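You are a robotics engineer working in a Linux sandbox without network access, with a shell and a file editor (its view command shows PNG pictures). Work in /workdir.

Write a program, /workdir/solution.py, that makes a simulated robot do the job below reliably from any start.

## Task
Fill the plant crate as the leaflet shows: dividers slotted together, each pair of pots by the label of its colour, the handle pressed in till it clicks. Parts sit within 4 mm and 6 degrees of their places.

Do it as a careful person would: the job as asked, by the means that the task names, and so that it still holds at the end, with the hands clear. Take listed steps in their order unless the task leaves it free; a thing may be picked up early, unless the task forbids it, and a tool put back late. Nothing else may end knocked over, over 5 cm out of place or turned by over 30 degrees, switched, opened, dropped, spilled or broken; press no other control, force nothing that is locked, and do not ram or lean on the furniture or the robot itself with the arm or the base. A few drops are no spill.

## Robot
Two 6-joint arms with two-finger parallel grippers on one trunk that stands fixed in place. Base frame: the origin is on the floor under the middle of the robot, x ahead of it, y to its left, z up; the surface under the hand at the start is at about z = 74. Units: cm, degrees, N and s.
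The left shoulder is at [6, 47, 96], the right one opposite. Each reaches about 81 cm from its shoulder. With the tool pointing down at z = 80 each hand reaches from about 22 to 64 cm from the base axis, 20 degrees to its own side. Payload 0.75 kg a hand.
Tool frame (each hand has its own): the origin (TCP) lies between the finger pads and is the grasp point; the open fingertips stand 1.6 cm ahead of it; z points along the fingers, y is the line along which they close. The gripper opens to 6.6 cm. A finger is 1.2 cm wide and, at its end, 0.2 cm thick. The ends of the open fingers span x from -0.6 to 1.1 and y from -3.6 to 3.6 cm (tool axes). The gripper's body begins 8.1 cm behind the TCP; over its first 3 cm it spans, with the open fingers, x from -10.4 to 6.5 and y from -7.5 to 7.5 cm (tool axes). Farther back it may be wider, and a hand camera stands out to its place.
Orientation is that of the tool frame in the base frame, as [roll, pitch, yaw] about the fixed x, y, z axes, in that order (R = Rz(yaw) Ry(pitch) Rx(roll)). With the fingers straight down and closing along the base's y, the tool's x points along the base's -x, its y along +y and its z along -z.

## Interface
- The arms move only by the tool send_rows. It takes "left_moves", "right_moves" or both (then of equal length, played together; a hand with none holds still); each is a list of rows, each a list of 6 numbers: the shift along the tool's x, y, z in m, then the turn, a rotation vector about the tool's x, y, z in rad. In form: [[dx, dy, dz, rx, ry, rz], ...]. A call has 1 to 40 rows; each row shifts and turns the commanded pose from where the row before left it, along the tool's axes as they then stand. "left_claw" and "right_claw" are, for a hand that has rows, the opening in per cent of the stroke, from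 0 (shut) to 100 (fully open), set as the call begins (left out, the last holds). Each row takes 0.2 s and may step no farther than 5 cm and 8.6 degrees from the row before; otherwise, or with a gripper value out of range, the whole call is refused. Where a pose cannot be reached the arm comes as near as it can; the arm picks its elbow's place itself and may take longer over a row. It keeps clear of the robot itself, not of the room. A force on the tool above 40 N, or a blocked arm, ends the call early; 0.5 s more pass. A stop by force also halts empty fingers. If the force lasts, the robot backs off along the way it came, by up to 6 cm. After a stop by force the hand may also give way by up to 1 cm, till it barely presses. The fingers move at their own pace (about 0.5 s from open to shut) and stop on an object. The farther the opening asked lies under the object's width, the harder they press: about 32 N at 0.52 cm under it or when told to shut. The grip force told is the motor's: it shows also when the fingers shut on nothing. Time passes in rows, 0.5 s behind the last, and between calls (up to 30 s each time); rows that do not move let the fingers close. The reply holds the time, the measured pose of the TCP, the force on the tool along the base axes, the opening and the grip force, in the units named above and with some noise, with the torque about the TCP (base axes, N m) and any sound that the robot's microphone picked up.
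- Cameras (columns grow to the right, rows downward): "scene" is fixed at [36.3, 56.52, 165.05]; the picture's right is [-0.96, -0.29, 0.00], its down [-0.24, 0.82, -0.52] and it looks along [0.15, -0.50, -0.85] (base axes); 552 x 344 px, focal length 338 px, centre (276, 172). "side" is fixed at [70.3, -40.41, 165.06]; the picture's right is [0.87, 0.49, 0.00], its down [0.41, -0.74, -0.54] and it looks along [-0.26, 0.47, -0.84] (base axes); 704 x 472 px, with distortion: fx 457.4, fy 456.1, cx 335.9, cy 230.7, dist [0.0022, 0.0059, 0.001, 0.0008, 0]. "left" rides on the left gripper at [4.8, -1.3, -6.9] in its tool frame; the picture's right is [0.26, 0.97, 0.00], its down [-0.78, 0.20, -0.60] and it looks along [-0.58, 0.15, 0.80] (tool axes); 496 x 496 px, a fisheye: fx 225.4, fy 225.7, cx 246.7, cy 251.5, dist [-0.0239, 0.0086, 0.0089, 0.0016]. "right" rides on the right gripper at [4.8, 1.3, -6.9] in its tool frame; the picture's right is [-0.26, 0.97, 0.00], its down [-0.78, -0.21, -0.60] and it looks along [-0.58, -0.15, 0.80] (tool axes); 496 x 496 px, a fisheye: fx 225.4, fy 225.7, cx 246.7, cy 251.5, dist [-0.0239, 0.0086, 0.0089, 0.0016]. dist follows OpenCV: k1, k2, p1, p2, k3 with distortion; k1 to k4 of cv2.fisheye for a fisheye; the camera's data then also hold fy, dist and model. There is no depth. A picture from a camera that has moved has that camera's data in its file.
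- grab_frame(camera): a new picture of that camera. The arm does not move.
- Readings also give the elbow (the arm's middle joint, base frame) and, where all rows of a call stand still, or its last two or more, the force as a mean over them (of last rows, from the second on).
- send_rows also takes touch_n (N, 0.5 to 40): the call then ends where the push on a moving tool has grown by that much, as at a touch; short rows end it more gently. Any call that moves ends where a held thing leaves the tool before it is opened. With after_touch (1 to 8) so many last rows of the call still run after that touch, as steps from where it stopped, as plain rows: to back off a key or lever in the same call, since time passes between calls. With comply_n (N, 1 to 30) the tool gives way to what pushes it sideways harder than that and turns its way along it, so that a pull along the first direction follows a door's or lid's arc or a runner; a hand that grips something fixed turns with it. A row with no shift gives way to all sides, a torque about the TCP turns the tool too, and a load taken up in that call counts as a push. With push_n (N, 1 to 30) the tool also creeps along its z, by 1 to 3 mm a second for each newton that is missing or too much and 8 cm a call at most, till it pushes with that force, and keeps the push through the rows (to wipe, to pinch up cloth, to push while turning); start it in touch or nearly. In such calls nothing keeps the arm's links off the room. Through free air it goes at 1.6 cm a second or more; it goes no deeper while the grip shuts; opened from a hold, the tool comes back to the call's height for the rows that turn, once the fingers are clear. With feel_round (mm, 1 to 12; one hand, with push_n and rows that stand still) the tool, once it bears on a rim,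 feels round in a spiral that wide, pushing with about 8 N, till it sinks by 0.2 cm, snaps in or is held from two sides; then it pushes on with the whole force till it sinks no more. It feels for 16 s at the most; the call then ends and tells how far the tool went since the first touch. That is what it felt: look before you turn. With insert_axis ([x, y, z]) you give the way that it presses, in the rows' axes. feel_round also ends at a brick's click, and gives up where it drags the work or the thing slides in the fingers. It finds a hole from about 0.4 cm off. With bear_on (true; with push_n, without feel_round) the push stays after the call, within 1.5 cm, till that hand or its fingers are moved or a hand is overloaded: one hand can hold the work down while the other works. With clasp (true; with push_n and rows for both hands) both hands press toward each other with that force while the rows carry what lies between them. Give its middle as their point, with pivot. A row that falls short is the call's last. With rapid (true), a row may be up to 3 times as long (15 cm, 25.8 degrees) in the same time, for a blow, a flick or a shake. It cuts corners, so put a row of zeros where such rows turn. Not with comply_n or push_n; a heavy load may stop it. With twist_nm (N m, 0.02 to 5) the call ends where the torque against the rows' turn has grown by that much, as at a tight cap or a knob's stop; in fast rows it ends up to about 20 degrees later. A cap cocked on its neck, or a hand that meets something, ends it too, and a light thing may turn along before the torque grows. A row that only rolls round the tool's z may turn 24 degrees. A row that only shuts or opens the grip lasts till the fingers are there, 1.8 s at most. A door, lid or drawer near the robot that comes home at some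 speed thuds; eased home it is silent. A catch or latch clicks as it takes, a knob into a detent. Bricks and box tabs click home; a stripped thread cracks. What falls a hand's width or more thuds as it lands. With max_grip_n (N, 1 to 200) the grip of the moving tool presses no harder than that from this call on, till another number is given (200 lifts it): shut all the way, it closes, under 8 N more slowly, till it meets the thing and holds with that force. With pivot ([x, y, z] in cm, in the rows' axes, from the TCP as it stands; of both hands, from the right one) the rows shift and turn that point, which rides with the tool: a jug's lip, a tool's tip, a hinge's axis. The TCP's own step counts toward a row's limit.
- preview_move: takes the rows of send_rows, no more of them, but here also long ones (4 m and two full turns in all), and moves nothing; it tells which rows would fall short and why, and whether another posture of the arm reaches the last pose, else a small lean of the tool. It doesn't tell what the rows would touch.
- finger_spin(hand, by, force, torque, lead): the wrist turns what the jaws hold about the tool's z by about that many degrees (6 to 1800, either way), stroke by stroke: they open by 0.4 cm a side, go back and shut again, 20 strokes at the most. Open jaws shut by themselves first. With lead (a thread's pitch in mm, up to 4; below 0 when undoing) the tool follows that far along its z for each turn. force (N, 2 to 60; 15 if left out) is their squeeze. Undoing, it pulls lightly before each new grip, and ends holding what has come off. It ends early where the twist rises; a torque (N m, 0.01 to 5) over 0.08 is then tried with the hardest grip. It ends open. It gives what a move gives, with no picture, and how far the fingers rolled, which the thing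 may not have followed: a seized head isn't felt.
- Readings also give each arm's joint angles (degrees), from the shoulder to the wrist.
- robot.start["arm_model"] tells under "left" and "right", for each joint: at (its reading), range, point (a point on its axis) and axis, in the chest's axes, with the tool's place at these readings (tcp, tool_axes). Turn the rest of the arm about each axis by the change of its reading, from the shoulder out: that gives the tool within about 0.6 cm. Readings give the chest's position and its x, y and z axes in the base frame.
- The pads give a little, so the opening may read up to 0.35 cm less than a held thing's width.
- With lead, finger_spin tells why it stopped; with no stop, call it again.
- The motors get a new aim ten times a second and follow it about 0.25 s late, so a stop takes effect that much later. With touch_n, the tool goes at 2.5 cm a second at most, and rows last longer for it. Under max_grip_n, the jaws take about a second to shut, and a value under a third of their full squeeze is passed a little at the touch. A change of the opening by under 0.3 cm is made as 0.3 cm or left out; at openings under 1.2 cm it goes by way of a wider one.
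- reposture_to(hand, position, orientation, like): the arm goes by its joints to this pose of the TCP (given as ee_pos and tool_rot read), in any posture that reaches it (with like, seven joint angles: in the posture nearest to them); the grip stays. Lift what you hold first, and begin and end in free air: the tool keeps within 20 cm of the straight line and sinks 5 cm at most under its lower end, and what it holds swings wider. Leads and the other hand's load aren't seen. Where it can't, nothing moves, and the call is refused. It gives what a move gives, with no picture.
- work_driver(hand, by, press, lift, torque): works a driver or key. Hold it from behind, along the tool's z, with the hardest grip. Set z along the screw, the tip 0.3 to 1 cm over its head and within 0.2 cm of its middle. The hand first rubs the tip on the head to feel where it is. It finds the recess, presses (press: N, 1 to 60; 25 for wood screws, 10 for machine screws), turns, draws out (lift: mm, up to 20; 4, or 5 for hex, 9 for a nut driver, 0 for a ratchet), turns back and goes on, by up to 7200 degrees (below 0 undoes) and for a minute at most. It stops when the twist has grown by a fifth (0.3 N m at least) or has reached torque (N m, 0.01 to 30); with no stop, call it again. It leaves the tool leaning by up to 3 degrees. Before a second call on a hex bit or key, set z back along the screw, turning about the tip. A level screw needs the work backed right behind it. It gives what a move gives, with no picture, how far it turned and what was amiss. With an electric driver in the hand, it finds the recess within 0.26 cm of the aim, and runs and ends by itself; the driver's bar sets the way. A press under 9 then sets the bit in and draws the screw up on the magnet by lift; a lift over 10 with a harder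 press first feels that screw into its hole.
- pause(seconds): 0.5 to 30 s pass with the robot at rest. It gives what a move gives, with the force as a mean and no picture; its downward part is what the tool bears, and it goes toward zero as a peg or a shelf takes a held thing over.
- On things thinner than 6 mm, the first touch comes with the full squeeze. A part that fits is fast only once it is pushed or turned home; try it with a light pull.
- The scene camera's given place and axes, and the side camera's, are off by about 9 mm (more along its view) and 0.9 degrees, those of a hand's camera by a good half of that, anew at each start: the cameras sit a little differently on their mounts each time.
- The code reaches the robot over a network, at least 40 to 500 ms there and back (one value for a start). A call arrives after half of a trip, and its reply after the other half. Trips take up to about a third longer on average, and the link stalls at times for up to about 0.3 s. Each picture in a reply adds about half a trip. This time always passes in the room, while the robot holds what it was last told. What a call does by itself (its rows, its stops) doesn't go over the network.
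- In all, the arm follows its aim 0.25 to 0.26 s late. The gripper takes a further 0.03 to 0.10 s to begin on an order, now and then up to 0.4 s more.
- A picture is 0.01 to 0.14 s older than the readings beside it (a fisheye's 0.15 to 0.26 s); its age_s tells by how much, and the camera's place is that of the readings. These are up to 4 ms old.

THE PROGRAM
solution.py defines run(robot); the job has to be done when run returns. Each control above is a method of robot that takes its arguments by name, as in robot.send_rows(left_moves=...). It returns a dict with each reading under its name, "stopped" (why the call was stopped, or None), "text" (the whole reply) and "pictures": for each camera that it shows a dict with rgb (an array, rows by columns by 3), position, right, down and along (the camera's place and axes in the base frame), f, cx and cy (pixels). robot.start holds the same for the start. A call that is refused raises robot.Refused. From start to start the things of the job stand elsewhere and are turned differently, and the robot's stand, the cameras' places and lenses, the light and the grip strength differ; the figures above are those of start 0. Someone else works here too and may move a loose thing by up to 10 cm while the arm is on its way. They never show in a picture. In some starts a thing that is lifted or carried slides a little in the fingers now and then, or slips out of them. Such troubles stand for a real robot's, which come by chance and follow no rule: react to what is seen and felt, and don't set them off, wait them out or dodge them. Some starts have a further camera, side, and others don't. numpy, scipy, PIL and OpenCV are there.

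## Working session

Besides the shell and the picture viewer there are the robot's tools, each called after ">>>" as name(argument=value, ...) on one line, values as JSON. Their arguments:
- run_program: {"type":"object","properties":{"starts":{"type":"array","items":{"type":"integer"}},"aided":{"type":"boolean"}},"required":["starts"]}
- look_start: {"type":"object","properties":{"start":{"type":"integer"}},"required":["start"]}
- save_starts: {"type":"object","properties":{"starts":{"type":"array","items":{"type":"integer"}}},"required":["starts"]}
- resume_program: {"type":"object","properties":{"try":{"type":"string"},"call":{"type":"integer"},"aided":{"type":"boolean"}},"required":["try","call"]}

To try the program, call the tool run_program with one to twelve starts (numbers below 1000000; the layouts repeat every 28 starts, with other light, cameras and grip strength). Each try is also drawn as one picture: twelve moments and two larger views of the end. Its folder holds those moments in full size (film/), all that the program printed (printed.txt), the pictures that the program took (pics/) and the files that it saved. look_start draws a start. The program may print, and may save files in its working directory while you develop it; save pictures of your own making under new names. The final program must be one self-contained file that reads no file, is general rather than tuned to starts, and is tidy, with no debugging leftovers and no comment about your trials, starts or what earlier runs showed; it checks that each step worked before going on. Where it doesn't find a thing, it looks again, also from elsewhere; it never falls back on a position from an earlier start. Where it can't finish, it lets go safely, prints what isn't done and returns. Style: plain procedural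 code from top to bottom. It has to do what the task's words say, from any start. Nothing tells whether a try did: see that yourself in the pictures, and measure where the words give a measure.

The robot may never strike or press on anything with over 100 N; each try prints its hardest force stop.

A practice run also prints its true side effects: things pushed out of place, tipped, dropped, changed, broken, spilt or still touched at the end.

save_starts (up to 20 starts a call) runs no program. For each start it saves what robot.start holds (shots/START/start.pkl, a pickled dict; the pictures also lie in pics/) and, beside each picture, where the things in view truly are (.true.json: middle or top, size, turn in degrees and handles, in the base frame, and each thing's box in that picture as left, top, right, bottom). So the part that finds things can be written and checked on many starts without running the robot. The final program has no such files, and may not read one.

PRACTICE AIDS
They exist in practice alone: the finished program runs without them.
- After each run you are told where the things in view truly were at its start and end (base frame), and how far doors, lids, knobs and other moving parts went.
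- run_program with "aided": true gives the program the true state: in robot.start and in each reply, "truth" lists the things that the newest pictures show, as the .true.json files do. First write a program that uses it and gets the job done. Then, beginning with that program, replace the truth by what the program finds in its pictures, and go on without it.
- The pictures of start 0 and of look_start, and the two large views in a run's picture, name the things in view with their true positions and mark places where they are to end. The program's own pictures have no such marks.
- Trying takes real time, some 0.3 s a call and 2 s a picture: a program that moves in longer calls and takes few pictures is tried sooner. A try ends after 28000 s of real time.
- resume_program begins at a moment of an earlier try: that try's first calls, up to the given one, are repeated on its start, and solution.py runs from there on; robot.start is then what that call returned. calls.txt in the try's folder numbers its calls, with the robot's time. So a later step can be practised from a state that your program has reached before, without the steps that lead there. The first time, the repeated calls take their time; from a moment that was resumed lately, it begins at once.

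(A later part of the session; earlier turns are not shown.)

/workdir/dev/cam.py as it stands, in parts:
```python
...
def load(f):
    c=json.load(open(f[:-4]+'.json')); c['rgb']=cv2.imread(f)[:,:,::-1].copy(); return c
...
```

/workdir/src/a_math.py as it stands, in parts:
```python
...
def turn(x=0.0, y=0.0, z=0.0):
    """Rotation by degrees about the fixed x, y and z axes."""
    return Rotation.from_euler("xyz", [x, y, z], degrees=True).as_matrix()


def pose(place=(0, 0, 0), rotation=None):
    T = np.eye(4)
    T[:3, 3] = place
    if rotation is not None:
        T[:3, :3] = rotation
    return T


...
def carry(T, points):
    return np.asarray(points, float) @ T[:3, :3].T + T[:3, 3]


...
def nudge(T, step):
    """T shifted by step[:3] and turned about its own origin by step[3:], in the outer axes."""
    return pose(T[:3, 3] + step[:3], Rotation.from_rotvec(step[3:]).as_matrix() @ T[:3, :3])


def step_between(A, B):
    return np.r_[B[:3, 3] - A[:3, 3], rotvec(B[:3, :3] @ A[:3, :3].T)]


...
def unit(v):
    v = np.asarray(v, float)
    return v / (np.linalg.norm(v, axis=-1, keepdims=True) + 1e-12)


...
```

```bash
cd /workdir; cat dev/exp_base.py dev/kin.py dev/cam.py dev/calmodel.py dev/cal4.py dev/mont.py
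```

```text
import numpy as np, pickle, time
from scipy.spatial.transform import Rotation as Rot
DOWN=np.diag([-1.,1,-1])
def pose(r,h): return np.array(r[h+'_ee_pos'],float), Rot.from_euler('xyz',r[h+'_tool_rot'],degrees=True).as_matrix()
def ori(pitch=0,yaw=0,roll=0): return Rot.from_euler('xyz',[roll,-pitch,yaw],degrees=True).as_matrix()@DOWN
def strip(r): 
    r=dict(r); r['pictures']={c:{k:v for k,v in p.items() if k!='rgb'} for c,p in r.get('pictures',{}).items()}; return r
class X:
    def __init__(s,robot):
        s.robot=robot; s.r=robot.start; s.cmd={h:pose(robot.start,h) for h in('left','right')}; s.log=[('start',strip(robot.start))]
    def go(s,h,p,R=None,step=2.5,hold=0,tag='',**k):
        p0,R0=s.cmd[h]; p=np.array(p,float); R=R0 if R is None else R
        rv=Rot.from_matrix(R0.T@R).as_rotvec()
        n=int(max(1,np.ceil(np.linalg.norm(p-p0)/step),np.ceil(np.degrees(np.linalg.norm(rv))/6)))
        rows=[];Rc=R0
        for i in range(n):
            rows.append(list(Rc.T@(p-p0)/n/100)+list(rv/n)); Rc=Rc@Rot.from_rotvec(rv/n).as_matrix()
        rows+=[[0]*6]*hold
        r=s.robot.send_rows(**{h+'_moves':[[float(x) for x in w] for w in rows]},**k)
        s.cmd[h]=(p,R); s.r=r
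        s.log.append(('go',h,p,R,tag,k,strip(r)))
        return r
    def by(s,h,d,**k): return s.go(h,s.cmd[h][0]+np.array(d,float),**k)
    def shot(s,c,tag=''):
        r=s.robot.grab_frame(camera=c); s.log.append(('shot',c,tag,strip(r),strip(s.r),s.cmd.get(c))); return r
    def save(s): pickle.dump(s.log,open('log.pkl','wb'))
import numpy as np
from scipy.spatial.transform import Rotation as Rot
JS=[0,1,3,4,5,6]
class Arm:
    def __init__(s,m,chest=(0,0,96.)):
        s.q0=np.array(m['at'])[JS]; s.pt=np.array(m['point'])[JS]+chest; s.ax=np.array(m['axis'])[JS]; s.ax/=np.linalg.norm(s.ax,axis=1)[:,None]
        s.p0=np.array(m['tcp'])+chest; s.R0=Rot.from_matrix(np.array(m['tool_axes']).T).as_matrix()
    def fk(s,q,jac=False):
        R=np.eye(3);t=np.zeros(3);A=[];P=[]
        for j in range(6):
            A.append(R@s.ax[j]);P.append(R@s.pt[j]+t)
            r=Rot.from_rotvec(s.ax[j]*np.radians(q[j]-s.q0[j])).as_matrix()
            t=t+R@(s.pt[j]-r@s.pt[j]);R=R@r
        p=R@s.p0+t;Q=R@s.R0
        if jac:
            A=np.array(A);P=np.array(P)
            return p,Q,np.vstack([np.cross(A,p-P).T,A.T])
        return p,Q
    def ik(s,p,R,q):
        q=np.array(q,float)
        for i in range(30):
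            a,A,J=s.fk(q,True)
            e=np.r_[p-a,Rot.from_matrix(R@A.T).as_rotvec()]
            d=np.linalg.solve(J,e); d*=min(1,0.3/max(1e-9,abs(d).max())); q+=np.degrees(d)
            if abs(d).max()<1e-7:break
        return q
import numpy as np, cv2, json
from scipy.spatial.transform import Rotation as Rot
def load(f):
    c=json.load(open(f[:-4]+'.json')); c['rgb']=cv2.imread(f)[:,:,::-1].copy(); return c
def pose_of(c):
    T=np.eye(4); T[:3,:3]=Rot.from_matrix(np.array([c['right'],c['down'],c['along']]).T).as_matrix(); T[:3,3]=c['position']; return T
def proj(c,P):
    P=np.asarray(P,float); fy=c.get('fy',c['f'])
    if c.get('model')=='fisheye':
        r=np.hypot(P[...,0],P[...,1])+1e-9; th=np.arctan2(r,P[...,2]); k=c['dist']; t2=th*th
        s=th*(1+t2*(k[0]+t2*(k[1]+t2*(k[2]+t2*k[3]))))/r
        return np.stack([c['f']*P[...,0]*s+c['cx'],fy*P[...,1]*s+c['cy']],-1)
    x=P[...,0]/P[...,2];y=P[...,1]/P[...,2]
    if 'dist' in c:
        k1,k2,p1,p2,k3=c['dist'];r2=x*x+y*y;s=1+r2*(k1+r2*(k2+r2*k3))
        x,y=x*s+2*p1*x*y+p2*(r2+2*x*x),y*s+p1*(r2+2*y*y)+2*p2*x*y
    return np.stack([c['f']*x+c['cx'],fy*y+c['cy']],-1)
def app(T,P): return np.asarray(P,float)@T[:3,:3].T+T[:3,3]
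def rect(c,T,x0,x1,y0,y1,z,s):
    # top view of plane z: up=+x, left=+y ; T: cam->frame
    xs=x1-np.arange(int((x1-x0)*s))/s; ys=y1-np.arange(int((y1-y0)*s))/s
    X,Y=np.meshgrid(xs,ys,indexing='ij'); uv=proj(c,app(np.linalg.inv(T),np.stack([X,Y,X*0+z],-1))).astype(np.float32)
    return cv2.remap(c['rgb'],uv[...,0],uv[...,1],cv2.INTER_CUBIC)[:,:,::-1].copy()
def zoom(c,u0,v0,u1,v1,s,grid=10):
    im=cv2.resize(c['rgb'][v0:v1,u0:u1,::-1],None,fx=s,fy=s,interpolation=cv2.INTER_CUBIC)
    for u in range((u0//grid+1)*grid,u1,grid):
        x=int((u-u0+.5)*s); cv2.line(im,(x,0),(x,6),(0,255,255),1); cv2.putText(im,str(u),(x-10,18),0,.35,(0,255,255),1)
    for v in range((v0//grid+1)*grid,v1,grid):
        y=int((v-v0+.5)*s); cv2.line(im,(0,y),(6,y),(0,255,255),1); cv2.putText(im,str(v),(8,y+4),0,.35,(0,255,255),1)
    return im
from scipy.optimize import least_squares
def inc(T,d):
    S=T.copy(); S[:3,:3]=Rot.from_rotvec(d[3:6]).as_matrix()@T[:3,:3]; S[:3,3]=T[:3,3]+d[:3]; return S
def grid(im,x0,x1,y0,y1,s,step=1):
    for x in np.arange(np.ceil(x0),x1,step):
        r=int(round((x1-x)*s)); im[max(r,0):r+1,::6]=(255,0,0); cv2.putText(im,f'{x:g}',(2,r-2),0,.4,(0,0,255),1)
    for y in np.arange(np.ceil(y0),y1,step):
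        r=int(round((y1-y)*s)); im[::6,max(r,0):r+1]=(255,0,0); cv2.putText(im,f'{y:g}',(r+2,12),0,.4,(0,0,255),1)
    return im
import glob,pickle
def shots(run):
    L=pickle.load(open(run+'/log.pkl','rb')); S=[e for e in L if e[0]=='shot']
    fs=[f for f in sorted(glob.glob(run+'/pics/*.png')) if '/000_' not in f]
    assert len(fs)==len(S),(len(fs),len(S))
    return [(load(f),e) for f,e in zip(fs,S)]
exec(open('/workdir/src/a_math.py').read()); exec(open('/workdir/src/b_shape.py').read()); exec(open('/workdir/src/d_fit.py').read())
P0=dict(cx=7.5,cy=10.8,ix=6.4,iy=9.7,rim=3.2,gw=.25,gd=.4,gy=3.3,lx=7.0,ly=6.6,lw=.55,lt=.18,sx=1.4,sy0=10.8,sy1=13.0,sz=3.8,hy=11.9,hr=.35,
  bx=16,by=43, r0=-4.5,r1=6.5,ry=4.5,rw=.7,rz=1.3, hx=1.0,hl=9.5,hz=2.2,hc=-11, kx=12.5,ky=12,kw=1.1,kz=3.0,
  dl=6.7,dL=10.,dt=.2,d0=.3,d1=2.9,nw=.25,nz=1.6, aw=2.1,at=.15,a0=6.3,a1=8.9,asw=.5, wr=.3,wy=12.,wz=12.9,gr=1.,gl=4.,wb=2.,wx=12.5,wt=2.)
def mk(p):
    globals().update(p)
    e=[rectangle(-cx,cx,-cy,cy,rim,BRIGHT,spacing=.5)]
    inner=[]
    for s in(1,-1):
        c=[(-ix,-iy),(-ix,-gy-gw),(-ix-gd,-gy-gw),(-ix-gd,-gy+gw),(-ix,-gy+gw),(-ix,gy-gw),(-ix-gd,gy-gw),(-ix-gd,gy+gw),(-ix,gy+gw),(-ix,iy),(-gw,iy),(-gw,iy+gd),(gw,iy+gd),(gw,iy)]
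        inner+=[(s*a,s*b,rim) for a,b in c]
    e.append(outline(inner,(0,0,1),BRIGHT,spacing=.5))
    for y in(-ly,0,ly): e.append(rectangle(lx-lt,lx+lt,y-lw,y+lw,rim,DARK))
    so=[box(-cx,-ix,-cy,cy,0,rim),box(ix,cx,-cy,cy,0,rim),box(-cx,cx,iy,cy,0,rim),box(-cx,cx,-cy,-iy,0,rim)]
    for s in(1,-1):
        a,b=sorted((s*sy0,s*sy1)); e+= [rectangle(-sx,sx,a,b,sz,BRIGHT),circle(0,s*hy,sz,hr,DARK,10)]; so.append(box(-sx,sx,a,b,0,sz))
    T={'crate':shape(e,so)}
    e=[rectangle(-bx,bx,-by,by,0,BLUE,spacing=1.5)]; so=[]
    def block(x0,x1,y0,y1,z):
        e.append(rectangle(x0,x1,y0,y1,z,BRIGHT)); e.append(uprights(x0,x1,y0,y1,0.3,z)); so.append(box(x0,x1,y0,y1,0,z))
    for s in(1,-1):
        block(r0,r1,28.5+s*ry-rw,28.5+s*ry+rw,rz); block(kx-kw,kx+kw,28.5+s*ky-kw,28.5+s*ky+kw,kz)
    block(hc-hx,hc+hx,28.5-hl,28.5+hl,hz)
    T['board']=shape(e,so)
    e=[];so=[]
    for x,l in((-3,dl),(1,dl),(5,dL)):
        e+=[rectangle(x-dt,x+dt,28.5-l,28.5+l,d1,ANY),uprights(x-dt,x+dt,28.5-l,28.5+l,d0,d1)]; so.append(box(x-dt,x+dt,28.5-l,28.5+l,d0,d1))
    T['div']=shape(e,so)
    e=[];so=[]
    for y in(21,28.5,36):
        for s in(1,-1):
            x=-11+s*at
            e.append(outline([(x,y-asw,hz),(x,y-asw,a0),(x,y-aw,a0),(x,y-aw,a1),(x,y+aw,a1),(x,y+aw,a0),(x,y+asw,a0),(x,y+asw,hz)],(1,0,0),ANY,closed=False))
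        so+=[box(-11-at,-11+at,y-aw,y+aw,a0,a1),box(-11-at,-11+at,y-asw,y+asw,.3,a0)]
    T['lab']=shape(e,so)
    e=[];X=lambda z:wx+np.radians(wt)*(z-2)
    for s in(1,-1):
        e+=[bar((X(3.2),28.5+s*wy,3.2),(X(wz-wb),28.5+s*wy,wz-wb),wr,ANY),bar((X(wz),28.5+s*gl,wz),(X(wz),28.5+s*(wy-wb),wz),wr,ANY)]
    e.append(bar((X(wz),28.5-gl+.3,wz),(X(wz),28.5+gl-.3,wz),gr,RED))
    T['han']=shape(e,[box(X(wz)-.65,X(wz)+.65,28.5-gl,28.5+gl,wz-.65,wz+.65)])
    return T
def fingers(gap):
    so=[]
    for s in(1,-1):
        so.append(hull([(x,s*(gap/2+y),z) for x0,x1,y1,z in((-.8,.8,.4,1.8),(-1.9,2.2,2.2,-1.5),(-2.2,2.6,4.2,-3),(-2.2,2.6,4.2,-8.1)) for x in(x0,x1) for y in(-.15,y1)]))
    so.append(box(-10.4,3.,-7.5,7.5,-14,-7.6))
    return shape([],so)
def draw(pic,cam,things,poses,names=None,s=3):
    im=cv2.resize(pic['rgb'][:,:,::-1],None,fx=s,fy=s,interpolation=cv2.INTER_CUBIC)
    for n in names or things:
        if not len(things[n]['edges']): continue
        l=scan(pic,cam,n,things,poses,2)
        if l is None: continue
        o,t=nearest_edges(l['strength'])
        for (u,v),oo,tt in zip(l['uv'],o,t):
            cv2.circle(im,(int((u+.5)*s*16-8),int((v+.5)*s*16-8)),20,(0,255,0) if abs(oo)<.9 and tt>.3 else (0,0,255),-1,cv2.LINE_AA,4)
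    return im
from calmodel import *
import cam as C, pickle
np.set_printoptions(precision=3,suppress=True,linewidth=200)
mount={h:pose((4.77,s*-1.28,-6.95),Rotation.from_matrix([[s*.256,-.775,-.5775],[.9665,s*.205,s*.153],[0,-.5975,.802]]).as_matrix()) for h,s in(('left',1),('right',-1))}
F=dict(xa=.6,xb=-.5,zt=1.6,xf=-1.3,t0=.1,t1=1.4,xo=1.6,ty=0.,yi=.25,xn=1.55,ax=0.05,az=-.4,wx=-.6,wn=1.)
def fing(F,gap):
    e=[];so=[];globals().update(F)
    for s in(1,-1):
        y=s*(gap/2+ty); Y=lambda z:y+s*yi*(zt-z)/(zt+4)
        e.append(line((xa,y,zt),(xb,y,zt),(0,0,-1),DARK,spacing=.15,margin=.15))
        e.append(line((xb,y,zt),(xf,Y(-4),-4),(1,0,0),DARK,spacing=.3,margin=.2))
        e.append(line((xa,y+s*t0,zt),(xo,y+s*t1,-2),(0,-s,0),DARK,spacing=.25,margin=.2))
    return shape(e,[])
groups=[]
for r in('4','1','8'):
    S=C.shots('../runs/008_start'+r)
    for h in('left','right'): groups.append((h,[(p,e[4][h+'_finger_gap']) for p,e in S if e[1]==h][:3]))
groups.append(('left',[(C.load(f'../runs/007_start12/pics/{n}_left.png'),g) for n,g in(('013',6.59),('044',4.59),('046',6.59))]))
for s in range(28):
    st=pickle.load(open(f'../shots/{s}/start.pkl','rb'))
    for h in('left','right'): groups.append((h,[(st['pictures'][h],6.6)]))
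cams=[mount[h] for h,_ in groups]
keys=['xa','xb','zt','xf','t0','t1','xo','ty','yi']
for it,reach in enumerate((8,6,5,4,3,3,3,2,2,2,2)):
    H=np.eye(len(keys))*.3;g=np.zeros(len(keys));tot=np.zeros(2);each=[]
    for i,(h,ps) in enumerate(groups):
        things={f'f{j}':fing(F,gp) for j,(p,gp) in enumerate(ps)}; poses={n:np.eye(4) for n in things}; poses['cam']=cams[i]
        V=[(p,'cam',[f'f{j}']) for j,(p,gp) in enumerate(ps)]; ties=[tie('f0','cam',mount[h],.35,.35)]
        if it in(0,2,5): poses['cam']=mount[h]; search(V,things,poses,['cam'],ties,40); search(V,things,poses,['cam'],ties,12)
        r=refine(V,things,poses,['cam'],ties,(3,2)); cams[i]=poses['cam']; t=np.sum(list(r.values()),0); tot+=t; each.append(t[0]/t[1])
        if it>2 and each[-1]<.6: continue
        A,b=tie_equations(ties,poses,['cam']); A=np.pad(A,(0,len(keys))); b=np.pad(b,(0,len(keys)))
        for l in scan_all(V,things,poses,reach):
            o,t=nearest_edges(l['strength']); gp=ps[int(l['name'][1:])][1]
            Jp=np.array([(l['rate']*((fing({**F,k:F[k]+1e-5},gp)['edges']-things[l['name']]['edges'])/1e-5)[l['index'],:3]).sum(1) for k in keys]).T
            J=np.c_[edge_jacobian(l,poses,['cam']),Jp]; w=t/(1+(o/(reach/3))**2)**2; A+=J.T@(w[:,None]*J); b+=J.T@(w*o)
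        Ai=np.linalg.inv(A[:6,:6]); H+=A[6:,6:]-A[6:,:6]@Ai@A[:6,6:]; g+=b[6:]-A[6:,:6]@Ai@b[:6]
    for k,v in zip(keys,np.linalg.solve(H,g)): F[k]+=v
    print(it,tot,{k:round(float(F[k]),3) for k in keys})
D=np.array([step_between(mount[h],c) for (h,_),c in zip(groups,cams)]); D[:,3:]=np.degrees(D[:,3:])
print(np.round(each,2)); print(D[7::2].mean(0),D[8::2].mean(0),D.std(0),D[:7],D[[15,16,9,10,23,24,31]],sep='\n')
ims=[]
for i,j in((0,0),(0,2),(3,0),(3,2)):
    p,gp=groups[i][1][j]; ims.append(draw(p,'cam',{'f':fing(F,gp)},{'f':np.eye(4),'cam':cams[i]},s=2)[330:760,180:820])
cv2.imwrite('m1.png',np.vstack([np.hstack(ims[:2]),np.hstack(ims[2:])]))
import cv2,numpy as np,sys
# mont.py out cols scale rot files...
out=sys.argv[1];cols=int(sys.argv[2]);sc=float(sys.argv[3]);rot=int(sys.argv[4])
ims=[]
for f in sys.argv[5:]:
    im=cv2.imread(f)
    if rot: im=im[::-1,::-1].copy()
    im=cv2.resize(im,None,fx=sc,fy=sc,interpolation=cv2.INTER_CUBIC if sc>1 else cv2.INTER_AREA)
    cv2.putText(im,f.split('/')[-1][:-4],(3,14),0,0.5,(0,255,255),1)
    ims.append(im)
H=max(i.shape[0] for i in ims);W=max(i.shape[1] for i in ims)
ims=[np.pad(i,((0,H-i.shape[0]),(0,W-i.shape[1]),(0,0))) for i in ims]
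while len(ims)%cols: ims.append(ims[0]*0)
cv2.imwrite(out,np.vstack([np.hstack(ims[i:i+cols]) for i in range(0,len(ims),cols)]))
```

View /workdir/start0/pics/000_side.png

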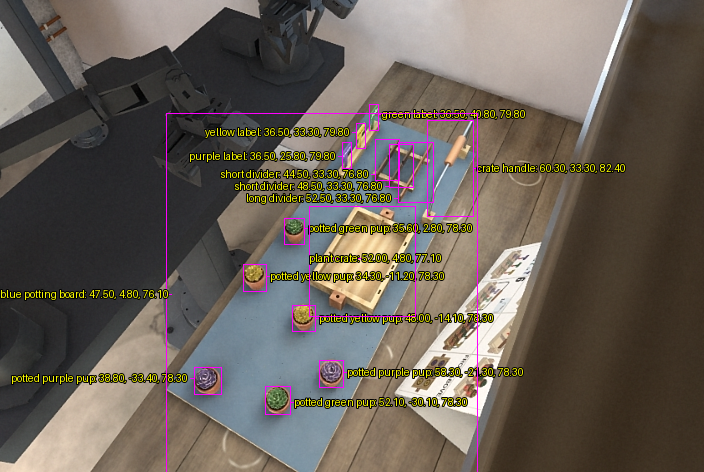

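```bash
cd /workdir; ls runs/007_start12/pics | head -80; cat shots/0/pics/000_scene.true.json | head -c 3500; python -c "
import pickle;d=pickle.load(open('dev/cal2.pkl','rb'));print(type(d)); 
print(d if isinstance(d,dict) else d[0])"
```

```text
000_left.json
000_left.png
000_right.json
000_right.png
000_scene.json
000_scene.png
000_side.json
000_side.png
005_left.json
005_left.png
007_left.json
007_left.png
010_left.json
010_left.png
013_left.json
013_left.png
015_left.json
015_left.png
018_left.json
018_left.png
020_left.json
020_left.png
023_left.json
023_left.png
025_left.json
025_left.png
027_left.json
027_left.png
030_left.json
030_left.png
032_left.json
032_left.png
035_left.json
035_left.png
036_scene.json
036_scene.png
037_side.json
037_side.png
039_left.json
039_left.png
041_left.json
041_left.png
044_left.json
044_left.png
046_left.json
046_left.png
050_left.json
050_left.png
052_left.json
052_left.png
055_left.json
055_left.png
057_left.json
057_left.png
059_left.json
059_left.png
063_left.json
063_left.png
066_left.json
066_left.png
068_left.json
068_left.png
072_left.json
072_left.png
075_left.json
075_left.png
079_right.json
079_right.png
081_right.json
081_right.png
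084_right.json
084_right.png
086_right.json
086_right.png
089_right.json
089_right.png
091_right.json
091_right.png
{"time_s": 0.0, "things": [{"name": "short divider", "centre": [44.5, 33.3, 76.8], "size": [13.4, 0.4, 2.6], "yaw": -90.0, "tilt": 0, "foot_top_z": [75.5, 78.1], "box": [263, 245, 280, 297]}, {"name": "short divider", "centre": [48.5, 33.3, 76.8], "size": [13.4, 0.4, 2.6], "yaw": -90.0, "tilt": 0, "foot_top_z": [75.5, 78.1], "box": [247, 240, 266, 292]}, {"name": "long divider", "centre": [52.5, 33.3, 76.8], "size": [20.0, 0.4, 2.6], "yaw": -90.0, "tilt": 0, "foot_top_z": [75.5, 78.1], "box": [227, 225, 256, 300]}, {"name": "potted purple pup", "centre": [58.3, -21.3, 78.3], "size": [4.5, 4.5, 6.1], "yaw": 169.0, "tilt": 0, "foot_top_z": [75.2, 81.3], "box": [275, 95, 288, 113]}, {"name": "potted purple pup", "centre": [38.8, -33.4, 78.3], "size": [4.5, 4.5, 6.1], "yaw": -112.0, "tilt": 0, "foot_top_z": [75.2, 81.3], "box": [338, 83, 352, 101]}, {"name": "purple label", "centre": [36.5, 25.8, 79.8], "size": [4.2, 0.3, 8.6], "yaw": -90.0, "tilt": 0, "foot_top_z": [75.5, 84.1]}, {"name": "potted green pup", "centre": [35.6, 2.8, 78.3], "size": [4.5, 4.5, 6.1], "yaw": 161.0, "tilt": 0, "foot_top_z": [75.2, 81.3], "box": [324, 170, 340, 189]}, {"name": "potted green pup", "centre": [52.1, -30.1, 78.3], "size": [4.5, 4.5, 6.1], "yaw": -109.0, "tilt": 0, "foot_top_z": [75.2, 81.3], "box": [299, 81, 312, 99]}, {"name": "green label", "centre": [36.5, 40.8, 79.8], "size": [4.2, 0.3, 8.6], "yaw": -90.0, "tilt": 0, "foot_top_z": [75.5, 84.1], "box": [292, 294, 298, 315]}, {"name": "potted yellow pup", "centre": [34.3, -11.2, 78.3], "size": [4.5, 4.5, 6.1], "yaw": -84.0, "tilt": 0, "foot_top_z": [75.2, 81.3], "box": [338, 138, 353, 153]}, {"name": "potted yellow pup",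 "centre": [48.0, -14.1, 78.3], "size": [4.5, 4.5, 6.1], "yaw": 111.0, "tilt": 0, "foot_top_z": [75.2, 81.3], "box": [298, 117, 313, 136]}, {"name": "yellow label", "centre": [36.5, 33.3, 79.8], "size": [4.2, 0.3, 8.6], "yaw": -90.0, "tilt": 0, "foot_top_z": [75.5, 84.1], "box": [300, 263, 307, 283]}, {"name": "crate handle", "centre": [60.3, 33.3, 82.4], "size": [24.6, 2.0, 13.5], "yaw": -90.0, "tilt": 2, "foot_top_z": [75.6, 89.1], "box": [187, 196, 231, 297]}, {"name": "blue potting board", "centre": [47.5, 4.8, 76.1], "size": [86.0, 32.0, 4.2], "yaw": -90.0, "tilt": 0, "foot_top_z": [74.0, 78.2], "box": [182, 74, 365, 344]}, {"name": "plant crate", "centre": [52.0, 4.8, 77.1], "size": [26.0, 15.0, 3.8], "yaw": -90.0, "tilt": 0, "foot_top_z": [75.2, 79.0], "box": [240, 135, 310, 213]}]}<class 'tuple'>
{'cx': np.float64(7.52977736967174), 'cy': np.float64(10.840743940495825), 'ix': np.float64(6.413192331825068), 'iy': np.float64(9.722753554641962), 'rim': np.float64(3.2600900265793697), 'gw': np.float64(0.2661621114384146), 'gd': np.float64(0.4030845285900874), 'gy': np.float64(3.309666831612607), 'lx': np.float64(6.977748039246157), 'ly': np.float64(6.619171156038072), 'lw': np.float64(0.5411902716579762), 'lt': np.float64(0.18661613848544062), 'sx': np.float64(1.3925744464771963), 'sy0': np.float64(10.847044945630905), 'sy1': np.float64(13.033256830462278), 'sz': np.float64(3.852108320516399), 'hy': np.float64(11.937269626836025), 'hr': np.float64(0.3562166892105898), 'bx': 16, 'by': 43, 'r0': np.float64(-4.487785886891671), 'r1': np.float64(6.473212305577391), 'ry': np.float64(5.011603938233964), 'rw': np.float64(0.5), 'rz': np.float64(1.3), 'hx': np.float64(1.002159158470197), 'hl': np.float64(10.48249176534828), 'hz': np.float64(2.206789802459616), 'hc': np.float64(-10.999295130208887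), 'kx': np.float64(13.014656453170042), 'ky': np.float64(11.894402750216765), 'kw': np.float64(1.1915131219916604), 'kz': np.float64(3.0674898386886964), 'dl': 6.7, 'dL': 10.0, 'dt': np.float64(0.19139827809365348), 'd0': 0.3, 'd1': 2.9, 'nw': 0.25, 'nz': 1.6, 'aw': 2.1, 'at': np.float64(0.14299878371271718), 'a0': np.float64(6.541602231509906), 'a1': 8.9, 'asw': np.float64(0.49210770669446546), 'wr': np.float64(0.2877241120909856), 'wy': np.float64(11.893741352514372), 'wz': np.float64(12.994882889044957), 'gr': np.float64(0.9929051534967739), 'gl': np.float64(3.9999999999999996), 'wb': np.float64(1.9999999893202263), 'wx': np.float64(12.93045959949549), 'wt': np.float64(-1.5899021605376138)}
```

```bash
cd /workdir/dev; python mont.py m1.png 4 0.8 1 ../runs/007_start12/pics/{005,013,020,027,039,044,050,057,063,072}_left.png ../runs/007_start12/pics/{079,089}_right.png; cat ../solution.py | head -80
```

```text
import numpy as np, pickle, time
from scipy.spatial.transform import Rotation as Rot
DOWN=np.diag([-1.,1,-1])
def pose(r,h): return np.array(r[h+'_ee_pos'],float), Rot.from_euler('xyz',r[h+'_tool_rot'],degrees=True).as_matrix()
def ori(pitch=0,yaw=0,roll=0): return Rot.from_euler('xyz',[roll,-pitch,yaw],degrees=True).as_matrix()@DOWN
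def strip(r): 
    r=dict(r); r['pictures']={c:{k:v for k,v in p.items() if k!='rgb'} for c,p in r.get('pictures',{}).items()}; return r
class X:
    def __init__(s,robot):
        s.robot=robot; s.r=robot.start; s.cmd={h:pose(robot.start,h) for h in('left','right')}; s.log=[('start',strip(robot.start))]
    def go(s,h,p,R=None,step=2.5,hold=0,tag='',**k):
        p0,R0=s.cmd[h]; p=np.array(p,float); R=R0 if R is None else R
        rv=Rot.from_matrix(R0.T@R).as_rotvec()
        n=int(max(1,np.ceil(np.linalg.norm(p-p0)/step),np.ceil(np.degrees(np.linalg.norm(rv))/6)))
        rows=[];Rc=R0
        for i in range(n):
            rows.append(list(Rc.T@(p-p0)/n/100)+list(rv/n)); Rc=Rc@Rot.from_rotvec(rv/n).as_matrix()
        rows+=[[0]*6]*hold
        r=s.robot.send_rows(**{h+'_moves':[[float(x) for x in w] for w in rows]},**k)
        s.cmd[h]=(p,R); s.r=r
        s.log.append(('go',h,p,R,tag,k,strip(r)))
        return r
    def by(s,h,d,**k): return s.go(h,s.cmd[h][0]+np.array(d,float),**k)
    def shot(s,c,tag=''):
        r=s.robot.grab_frame(camera=c); s.log.append(('shot',c,tag,strip(r),strip(s.r),s.cmd.get(c))); return r
    def save(s): pickle.dump(s.log,open('log.pkl','wb'))
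def run(robot):
    x=X(robot)
    x.go('right',[36,-28,92],ori()); x.go('left',[36,25,96],ori(0,-90))
    for c in (100,75,50,30,15,0):
        for h in('left','right'):
            x.by(h,[0,0,0],hold=2,**{h+'_claw':c}); x.shot(h)
    x.save()
```

View /workdir/dev/m1.png

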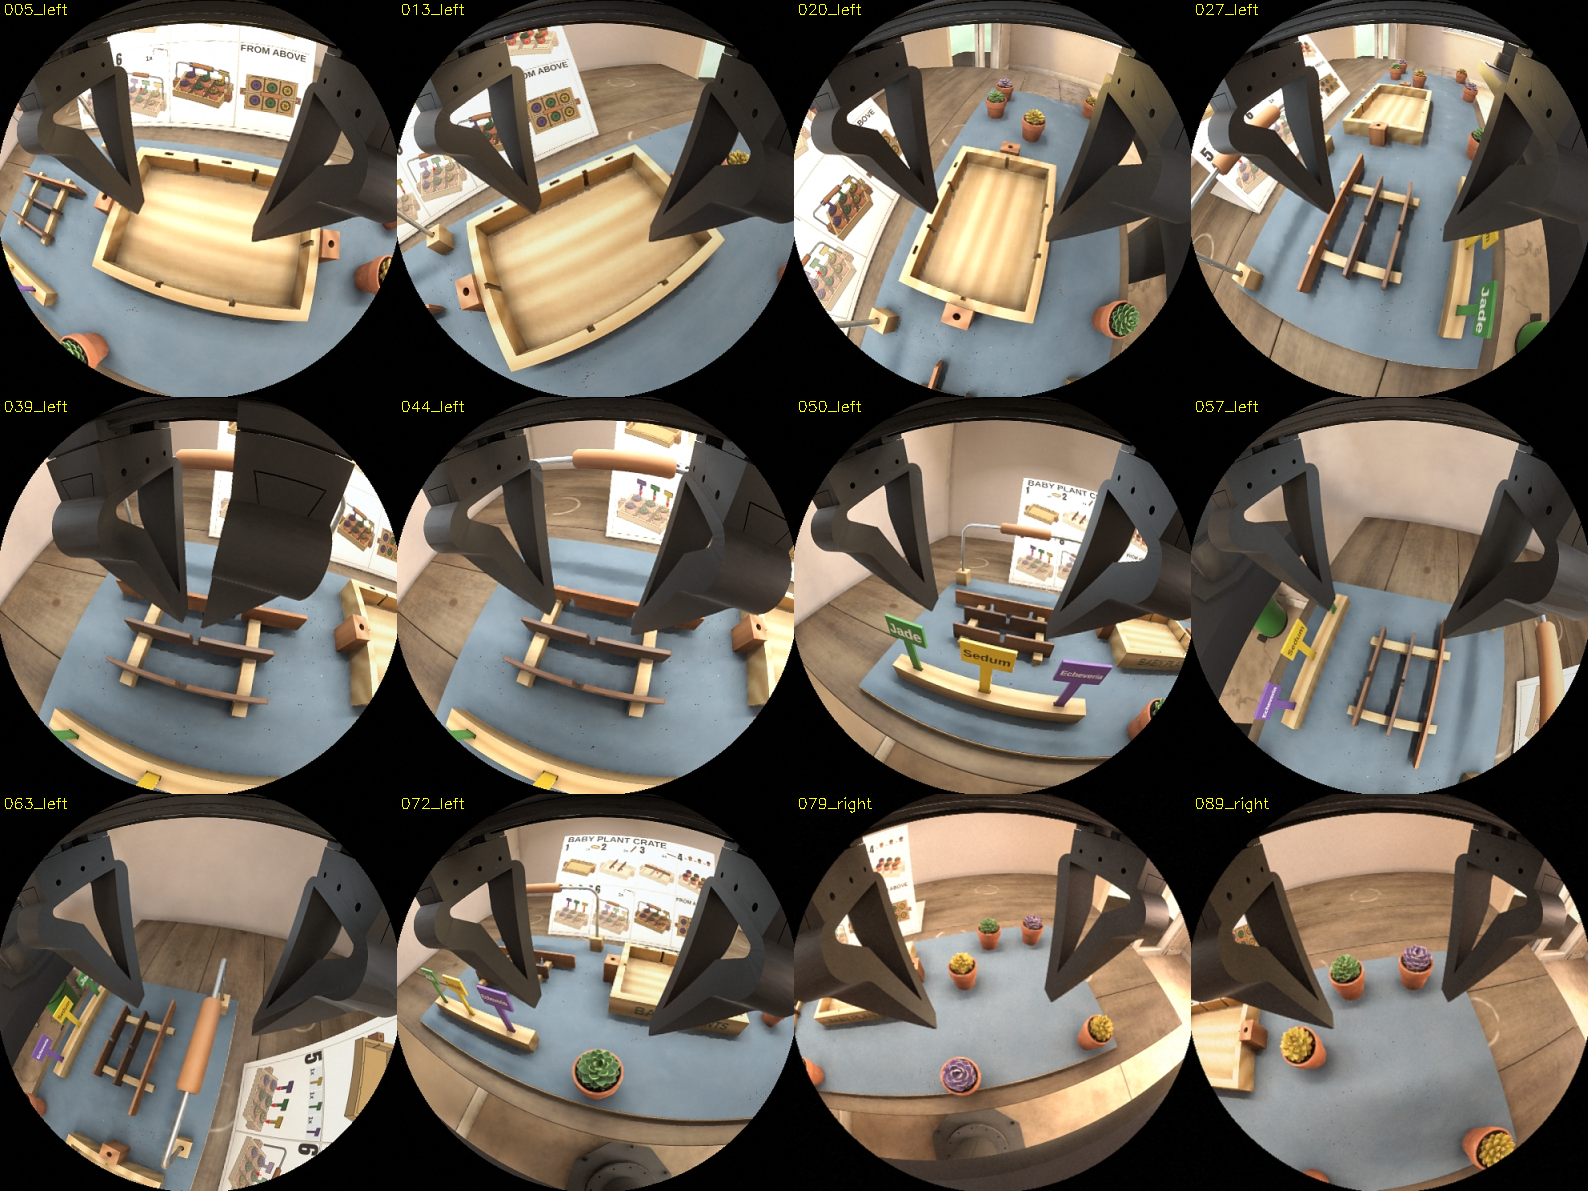

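```bash
cd /workdir; python -c "
import pickle,numpy as np
for s in (0,4):
    st=pickle.load(open(f'shots/{s}/start.pkl','rb'))
    print([k for k in st])
    for h in ('left','right'):
        m=st['arm_model'][h]
        print(h,m)
print({k:(v if k!='rgb' else 0) for k,v in st['pictures']['left'].items()})
print(st['text'][:1500])
"; cat dev/an1.py; cat dev/tab.py
```

```text
['stopped', 'text', 'time', 'left_ee_pos', 'left_tool_rot', 'left_contact_force', 'left_ft_torque', 'left_finger_gap', 'left_gripper_force', 'left_joint angles', 'left_elbow', 'right_ee_pos', 'right_tool_rot', 'right_contact_force', 'right_ft_torque', 'right_finger_gap', 'right_gripper_force', 'right_joint angles', 'right_elbow', 'chest position', 'chest axes', 'pictures', 'arm_model']
left {'at': [49.08, -0.65, 0.0, 78.75, 0.06, 102.52, 49.02], 'range': [[-175.0, 175.0], [-104.0, 70.0], [0.0, 0.0], [2.0, 178.0], [-175.0, 175.0], [-105.0, 126.0], [-175.0, 175.0]], 'point': [[6.0, 47.0, -4.8], [6.0, 47.0, 0.0], [6.0, 47.0, 0.0], [9.68, 42.76, 30.07], [22.5, 27.97, 34.19], [28.91, 20.58, 36.25], [28.82, 20.66, 25.78]], 'axis': [[0.0, 0.0, -1.0], [0.7556, 0.655, 0.0], [0.0, 0.0, 0.0], [0.7556, 0.655, 0.0], [-0.641, 0.7393, -0.2063], [0.7557, 0.6549, -0.0011], [0.0078, -0.0074, 0.9999]], 'slides': [False, False, False, False, False, False, False], 'tcp': [28.76, 20.73, 16.28], 'tool_axes': [[-1.0, 0.0004, 0.007], [0.0004, 1.0, 0.0074], [-0.007, 0.0074, -0.9999]]}
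right {'at': [60.63, 17.76, 0.0, 65.69, -0.06, 97.21, 60.57], 'range': [[-175.0, 175.0], [-104.0, 70.0], [0.0, 0.0], [2.0, 178.0], [-175.0, 175.0], [-105.0, 126.0], [-175.0, 175.0]], 'point': [[6.0, -47.0, -4.81], [6.0, -47.0, 0.0], [6.0, -47.0, 0.0], [13.27, -34.08, 26.75], [23.01, -16.77, 29.03], [27.89, -8.11, 30.17], [27.84, -8.22, 19.7]], 'axis': [[0.0, 0.0, 1.0], [-0.8715, 0.4904, 0.0], [0.0, 0.0, 0.0], [-0.8715, 0.4904, 0.0], [0.4872, 0.8658, 0.114], [-0.8714, 0.4905, -0.001], [-0.0048, -0.0105, -0.9999]], 'slides': [False, False, False, False, False, False, False], 'tcp': [27.8, -8.32, 10.2], 'tool_axes': [[-1.0, -0.0002, 0.004], [-0.0002, 0.9999, -0.0105], [-0.004, -0.0105, -0.9999]]}
['stopped', 'text', 'time', 'left_ee_pos', 'left_tool_rot', 'left_contact_force', 'left_ft_torque', 'left_finger_gap', 'left_gripper_force', 'left_joint angles', 'left_elbow', 'right_ee_pos', 'right_tool_rot', 'right_contact_force', 'right_ft_torque', 'right_finger_gap', 'right_gripper_force', 'right_joint angles', 'right_elbow', 'chest position', 'chest axes', 'pictures', 'arm_model']
left {'at': [60.55, 17.86, 0.0, 63.51, 0.07, 99.38, 60.48], 'range': [[-175.0, 175.0], [-104.0, 70.0], [0.0, 0.0], [2.0, 178.0], [-175.0, 175.0], [-105.0, 126.0], [-175.0, 175.0]], 'point': [[6.0, 47.0, -4.81], [6.0, 47.0, 0.0], [6.0, 47.0, 0.0], [13.31, 34.05, 26.73], [23.03, 16.83, 29.73], [27.89, 8.22, 31.23], [27.81, 8.34, 20.75]], 'axis': [[0.0, 0.0, -1.0], [0.8708, 0.4916, 0.0], [0.0, 0.0, 0.0], [0.8708, 0.4916, 0.0], [-0.4861, 0.861, -0.15], [0.8709, 0.4915, -0.0013], [0.0076, -0.0108, 0.9999]], 'slides': [False, False, False, False, False, False, False], 'tcp': [27.75, 8.44, 11.25], 'tool_axes': [[-1.0, 0.0006, 0.0068], [0.0007, 0.9999, 0.0108], [-0.0068, 0.0108, -0.9999]]}
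right {'at': [50.66, 9.99, 0.0, 77.89, -0.01, 92.89, 50.58], 'range': [[-175.0, 175.0], [-104.0, 70.0], [0.0, 0.0], [2.0, 178.0], [-175.0, 175.0], [-105.0, 126.0], [-175.0, 175.0]], 'point': [[6.0, -47.0, -4.8], [6.0, -47.0, 0.0], [6.0, -47.0, 0.0], [13.01, -38.44, 28.51], [25.68, -22.98, 29.25], [32.02, -15.25, 29.62], [31.93, -15.36, 19.15]], 'axis': [[0.0, 0.0, 1.0], [-0.7734, 0.6339, 0.0], [0.0, 0.0, 0.0], [-0.7734, 0.6339, 0.0], [0.6334, 0.7729, 0.0371], [-0.7734, 0.6339, -0.0002], [-0.0084, -0.0104, -0.9999]], 'slides': [False, False, False, False, False, False, False], 'tcp': [31.86, -15.46, 9.65], 'tool_axes': [[-1.0, -0.0006, 0.0076], [-0.0007, 0.9999, -0.0104], [-0.0076, -0.0104, -0.9999]]}
{'position': array([ 23.02,   7.1 , 114.21]), 'right': array([-0.2562,  0.9666,  0.0131]), 'down': array([0.7794, 0.1986, 0.5943]), 'along': array([ 0.5719,  0.1624, -0.8041]), 'f': 225.4, 'cx': 246.7, 'cy': 251.5, 'fy': 225.7, 'dist': array([-0.0239,  0.0086,  0.0089,  0.0016]), 'model': 'fisheye', 'age_s': 0.245, 'rgb': 0}
time: 0.0
left_ee_pos: [27.74, 8.43, 107.25]
left_tool_rot: [179.4, -0.4, 180.0]
left_contact_force: [0.4, -0.8, -0.3]
left_ft_torque: [0.03, 0.03, -0.01]
left_finger_gap: 6.59
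left_gripper_force: 0.0
left_joint angles: [60.6, 17.9, 0.0, 63.5, 0.1, 99.4, 60.5]
left_elbow: [13.32, 34.1, 122.69]
right_ee_pos: [31.87, -15.45, 105.65]
right_tool_rot: [-179.4, -0.4, 180.0]
right_contact_force: [0.3, -0.4, 0.3]
right_ft_torque: [0.03, 0.0, 0.04]
right_finger_gap: 6.59
right_gripper_force: 0.0
right_joint angles: [50.7, 10.0, 0.0, 77.9, 0.0, 92.9, 50.6]
right_elbow: [13.01, -38.39, 124.49]
chest position: [-0.01, -0.01, 95.99]
chest axes: [[1.0, 0.0, 0.0], [0.0, 1.0, 0.0], [0.0, 0.0, 1.0]]
import sys,pickle; sys.path.insert(0,'/workdir/dev')
from kin import *; from exp_base import pose
np.set_printoptions(precision=2,suppress=True,linewidth=200,floatmode='fixed',sign=' ')
L=pickle.load(open(sys.argv[1]+'/log.pkl','rb'))
arms={h:Arm(L[0][1]['arm_model'][h]) for h in('left','right')}
prev={}
for e in L:
    if e[0]!='go':continue
    _,h,p,R,tag,k,r=e
    q=np.array(r[h+'_joint angles'])[JS]; a=arms[h]
    pm,Rm=pose(r,h); qm=a.ik(pm,Rm,q); qc=a.ik(p,R,q)
    _,_,J=a.fk(q,True); J=J.copy(); J[:3]/=100
    tau=J.T@np.r_[r[h+'_contact_force'],r[h+'_ft_torque']]
    dq=qm-prev.get(h,qm); prev[h]=qm
    print(f'{tag:7s}',pm-p,'dq',dq,'e',qm-qc,'tau',tau.round(1)[:3],tau[3:], r['stopped'] or '')
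import pickle, json, glob
for s in range(28):
    d=pickle.load(open(f'shots/{s}/start.pkl','rb'))
    th={}
    for f in glob.glob(f'shots/{s}/pics/*.true.json'):
        for t in json.load(open(f))['things']:
            th[(t['name'],tuple(t['centre']))]=t
    print('=====',s, d['left_ee_pos'], d['right_ee_pos'], {c:(p['rgb'].shape[:2],p['f'],list(map(float,p['position']))) for c,p in d['pictures'].items() if c in('scene','side')})
    print('   ', '; '.join(f"{k[0].replace('potted ','').replace(' pup','').replace(' divider','')} {k[1][0]},{k[1][1]},{k[1][2]} {t['yaw']:.0f}" for k,t in sorted(th.items())))
```

```bash
cd /workdir; cat > src/e_arm.py <<'EOF'
# ---------------------------------------------------------------- arms
# A hand keeps its commanded pose, its pose as read, and how far each joint trails its command.

JOINTS = [0, 1, 3, 4, 5, 6]
DOWN = np.diag([-1.0, 1.0, -1.0])


def forward(hand, joints):
    """Tool pose at these joint angles (rad), and how each joint moves the tool."""
    T, axes, points = np.eye(4), [], []
    for axis, point, angle in zip(hand.axes, hand.points, joints - hand.zero):
        axes.append(T[:3, :3] @ axis)
        points.append(carry(T, point))
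        R = cv2.Rodrigues(axis * angle)[0]
        T = T @ pose(point - R @ point, R)
    T = T @ hand.tool_at_zero
    return T, np.c_[np.cross(axes, T[:3, 3] - points), axes].T


def joints_for(hand, T, near):
    joints = np.array(near, float)
    for _ in range(40):
        now, J = forward(hand, joints)
        step = np.linalg.lstsq(J, step_between(now, T), rcond=1e-6)[0]
        joints += step * min(1, 0.3 / (np.abs(step).max() + 1e-12))
        if np.abs(step).max() < 1e-6:
            break
    return joints


def take_readings(hands, reply):
    for hand in hands:
        hand.read = pose(reply[hand.name + "_ee_pos"], turn(*reply[hand.name + "_tool_rot"]))
        hand.joints = joints_for(hand, hand.read, np.radians(reply[hand.name + "_joint angles"])[JOINTS])
        hand.gap = reply[hand.name + "_finger_gap"]
        hand.force = np.array(reply[hand.name + "_contact_force"])


def make_hand(robot, name):
    model = robot.start["arm_model"][name]
    chest = np.array(robot.start["chest position"])
    hand = SimpleNamespace(robot=robot, name=name, side=1 if name == "left" else -1)
    hand.axes = unit(np.array(model["axis"])[JOINTS])
    hand.points = np.array(model["point"])[JOINTS] + chest
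    hand.zero = np.radians(model["at"])[JOINTS]
    hand.limits = np.radians(model["range"])[JOINTS]
    hand.tool_at_zero = pose(model["tcp"] + chest, Rotation.from_matrix(np.transpose(model["tool_axes"])).as_matrix())
    hand.lag = np.zeros((2, 6))
    take_readings([hand], robot.start)
    hand.command = hand.read
    return hand


def rows_along(start, stops):
    """Rows from the start through each (pose, cm per row)."""
    rows = []
    for T, pace in stops:
        step = step_between(start, T)
        count = int(max(1, np.ceil(np.linalg.norm(step[:3]) / pace),
                        np.ceil(np.degrees(np.linalg.norm(step[3:])) / min(8, 2.5 * pace))))
        for _ in range(count):
            back = start[:3, :3].T
            rows.append(np.r_[back @ step[:3] / 100, back @ step[3:]] / count)
            start = nudge(start, step / count)
    return np.array(rows).tolist()


def play(hand, stops, claw=None, **options):
    """Sends the commanded pose through the stops."""
    rows = rows_along(hand.command, stops)
    if claw is not None:
        options[hand.name + "_claw"] = float(np.clip(claw, 0, 100))
    for first in range(0, len(rows), 40):
        reply = hand.robot.send_rows(**{hand.name + "_moves": rows[first:first + 40]}, **options)
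        take_readings([hand], reply)
        if reply["stopped"]:
            hand.command = hand.read
            return reply
    hand.command = stops[-1][0]
    return reply


EOF
sed -i 's/^import numpy as np/from types import SimpleNamespace\n\nimport numpy as np/' src/a_math.py
cat > dev/x1.py <<'EOF'
import pickle
def ori(tilt=0,yaw=0,roll=0): return turn(roll,-tilt,yaw)@DOWN
def show(h,tag,T):
    d=step_between(T,h.read); qc=joints_for(h,h.command,h.joints)
    print(tag,np.round(d[:3]*10,1),np.round(np.degrees(d[3:]),2),'e',np.round(np.degrees(h.joints-qc),2),'q',np.round(np.degrees(h.joints),2))
def run(robot):
    np.set_printoptions(suppress=True,linewidth=220,floatmode='fixed',precision=2,sign=' ')
    L=make_hand(robot,'left'); R=make_hand(robot,'right')
    play(R,[(pose((30,-35,100),ori()),4)])
    T=pose((42,-1,92),ori(12))
    up=lambda T,d: nudge(T,np.r_[d,0,0,0])
    play(L,[(up(T,(0,0,3)),3)],claw=0)
    for k in range(8):
        C=up(T,(0,0.04*k,0))
        play(L,[(up(C,(-.6,-.4,3)),2),(up(C,(0,0,2.5)),.3),(C,.5)]); show(L,f'A{k}',T)
    for k in range(8):
        play(L,[(up(L.command,(0,0,-.15)),.15)]); show(L,f'D{k}',T)
    for k in range(10):
        play(L,[(up(L.command,(0.03,0.02,0)),.15)]); show(L,f'S{k}',T)
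    for k in range(12):
        play(L,[(up(L.command,(-0.03,-0.02,0)),.15)]); show(L,f'B{k}',T)
    play(L,[(L.command,1)]*10); show(L,'wait',T)
    rng=np.random.default_rng(0)
    L.lag=np.radians([[.15,2.,.3,0,.6,0],[-.15,0,-.8,-.1,0,0]])
    G=L.read
    for k in range(8):
        G=up(G,rng.normal(0,.12,3)); qg=joints_for(L,G,L.joints)
        for i in range(5):
            q0=L.joints; qc=joints_for(L,L.command,q0); d=qg-q0; way=(d>0).astype(int); act=abs(d)>np.radians(.025)
            new=np.where(act,qg-L.lag[way,range(6)],qc)
            play(L,[(forward(L,new)[0],.4)])
            L.lag[way[act],np.flatnonzero(act)]=(L.joints-new)[act]
            show(L,f'J{k}.{i}',G)
EOF
cat src/a_math.py src/e_arm.py dev/x1.py > solution.py
```

```text
(no output)
```

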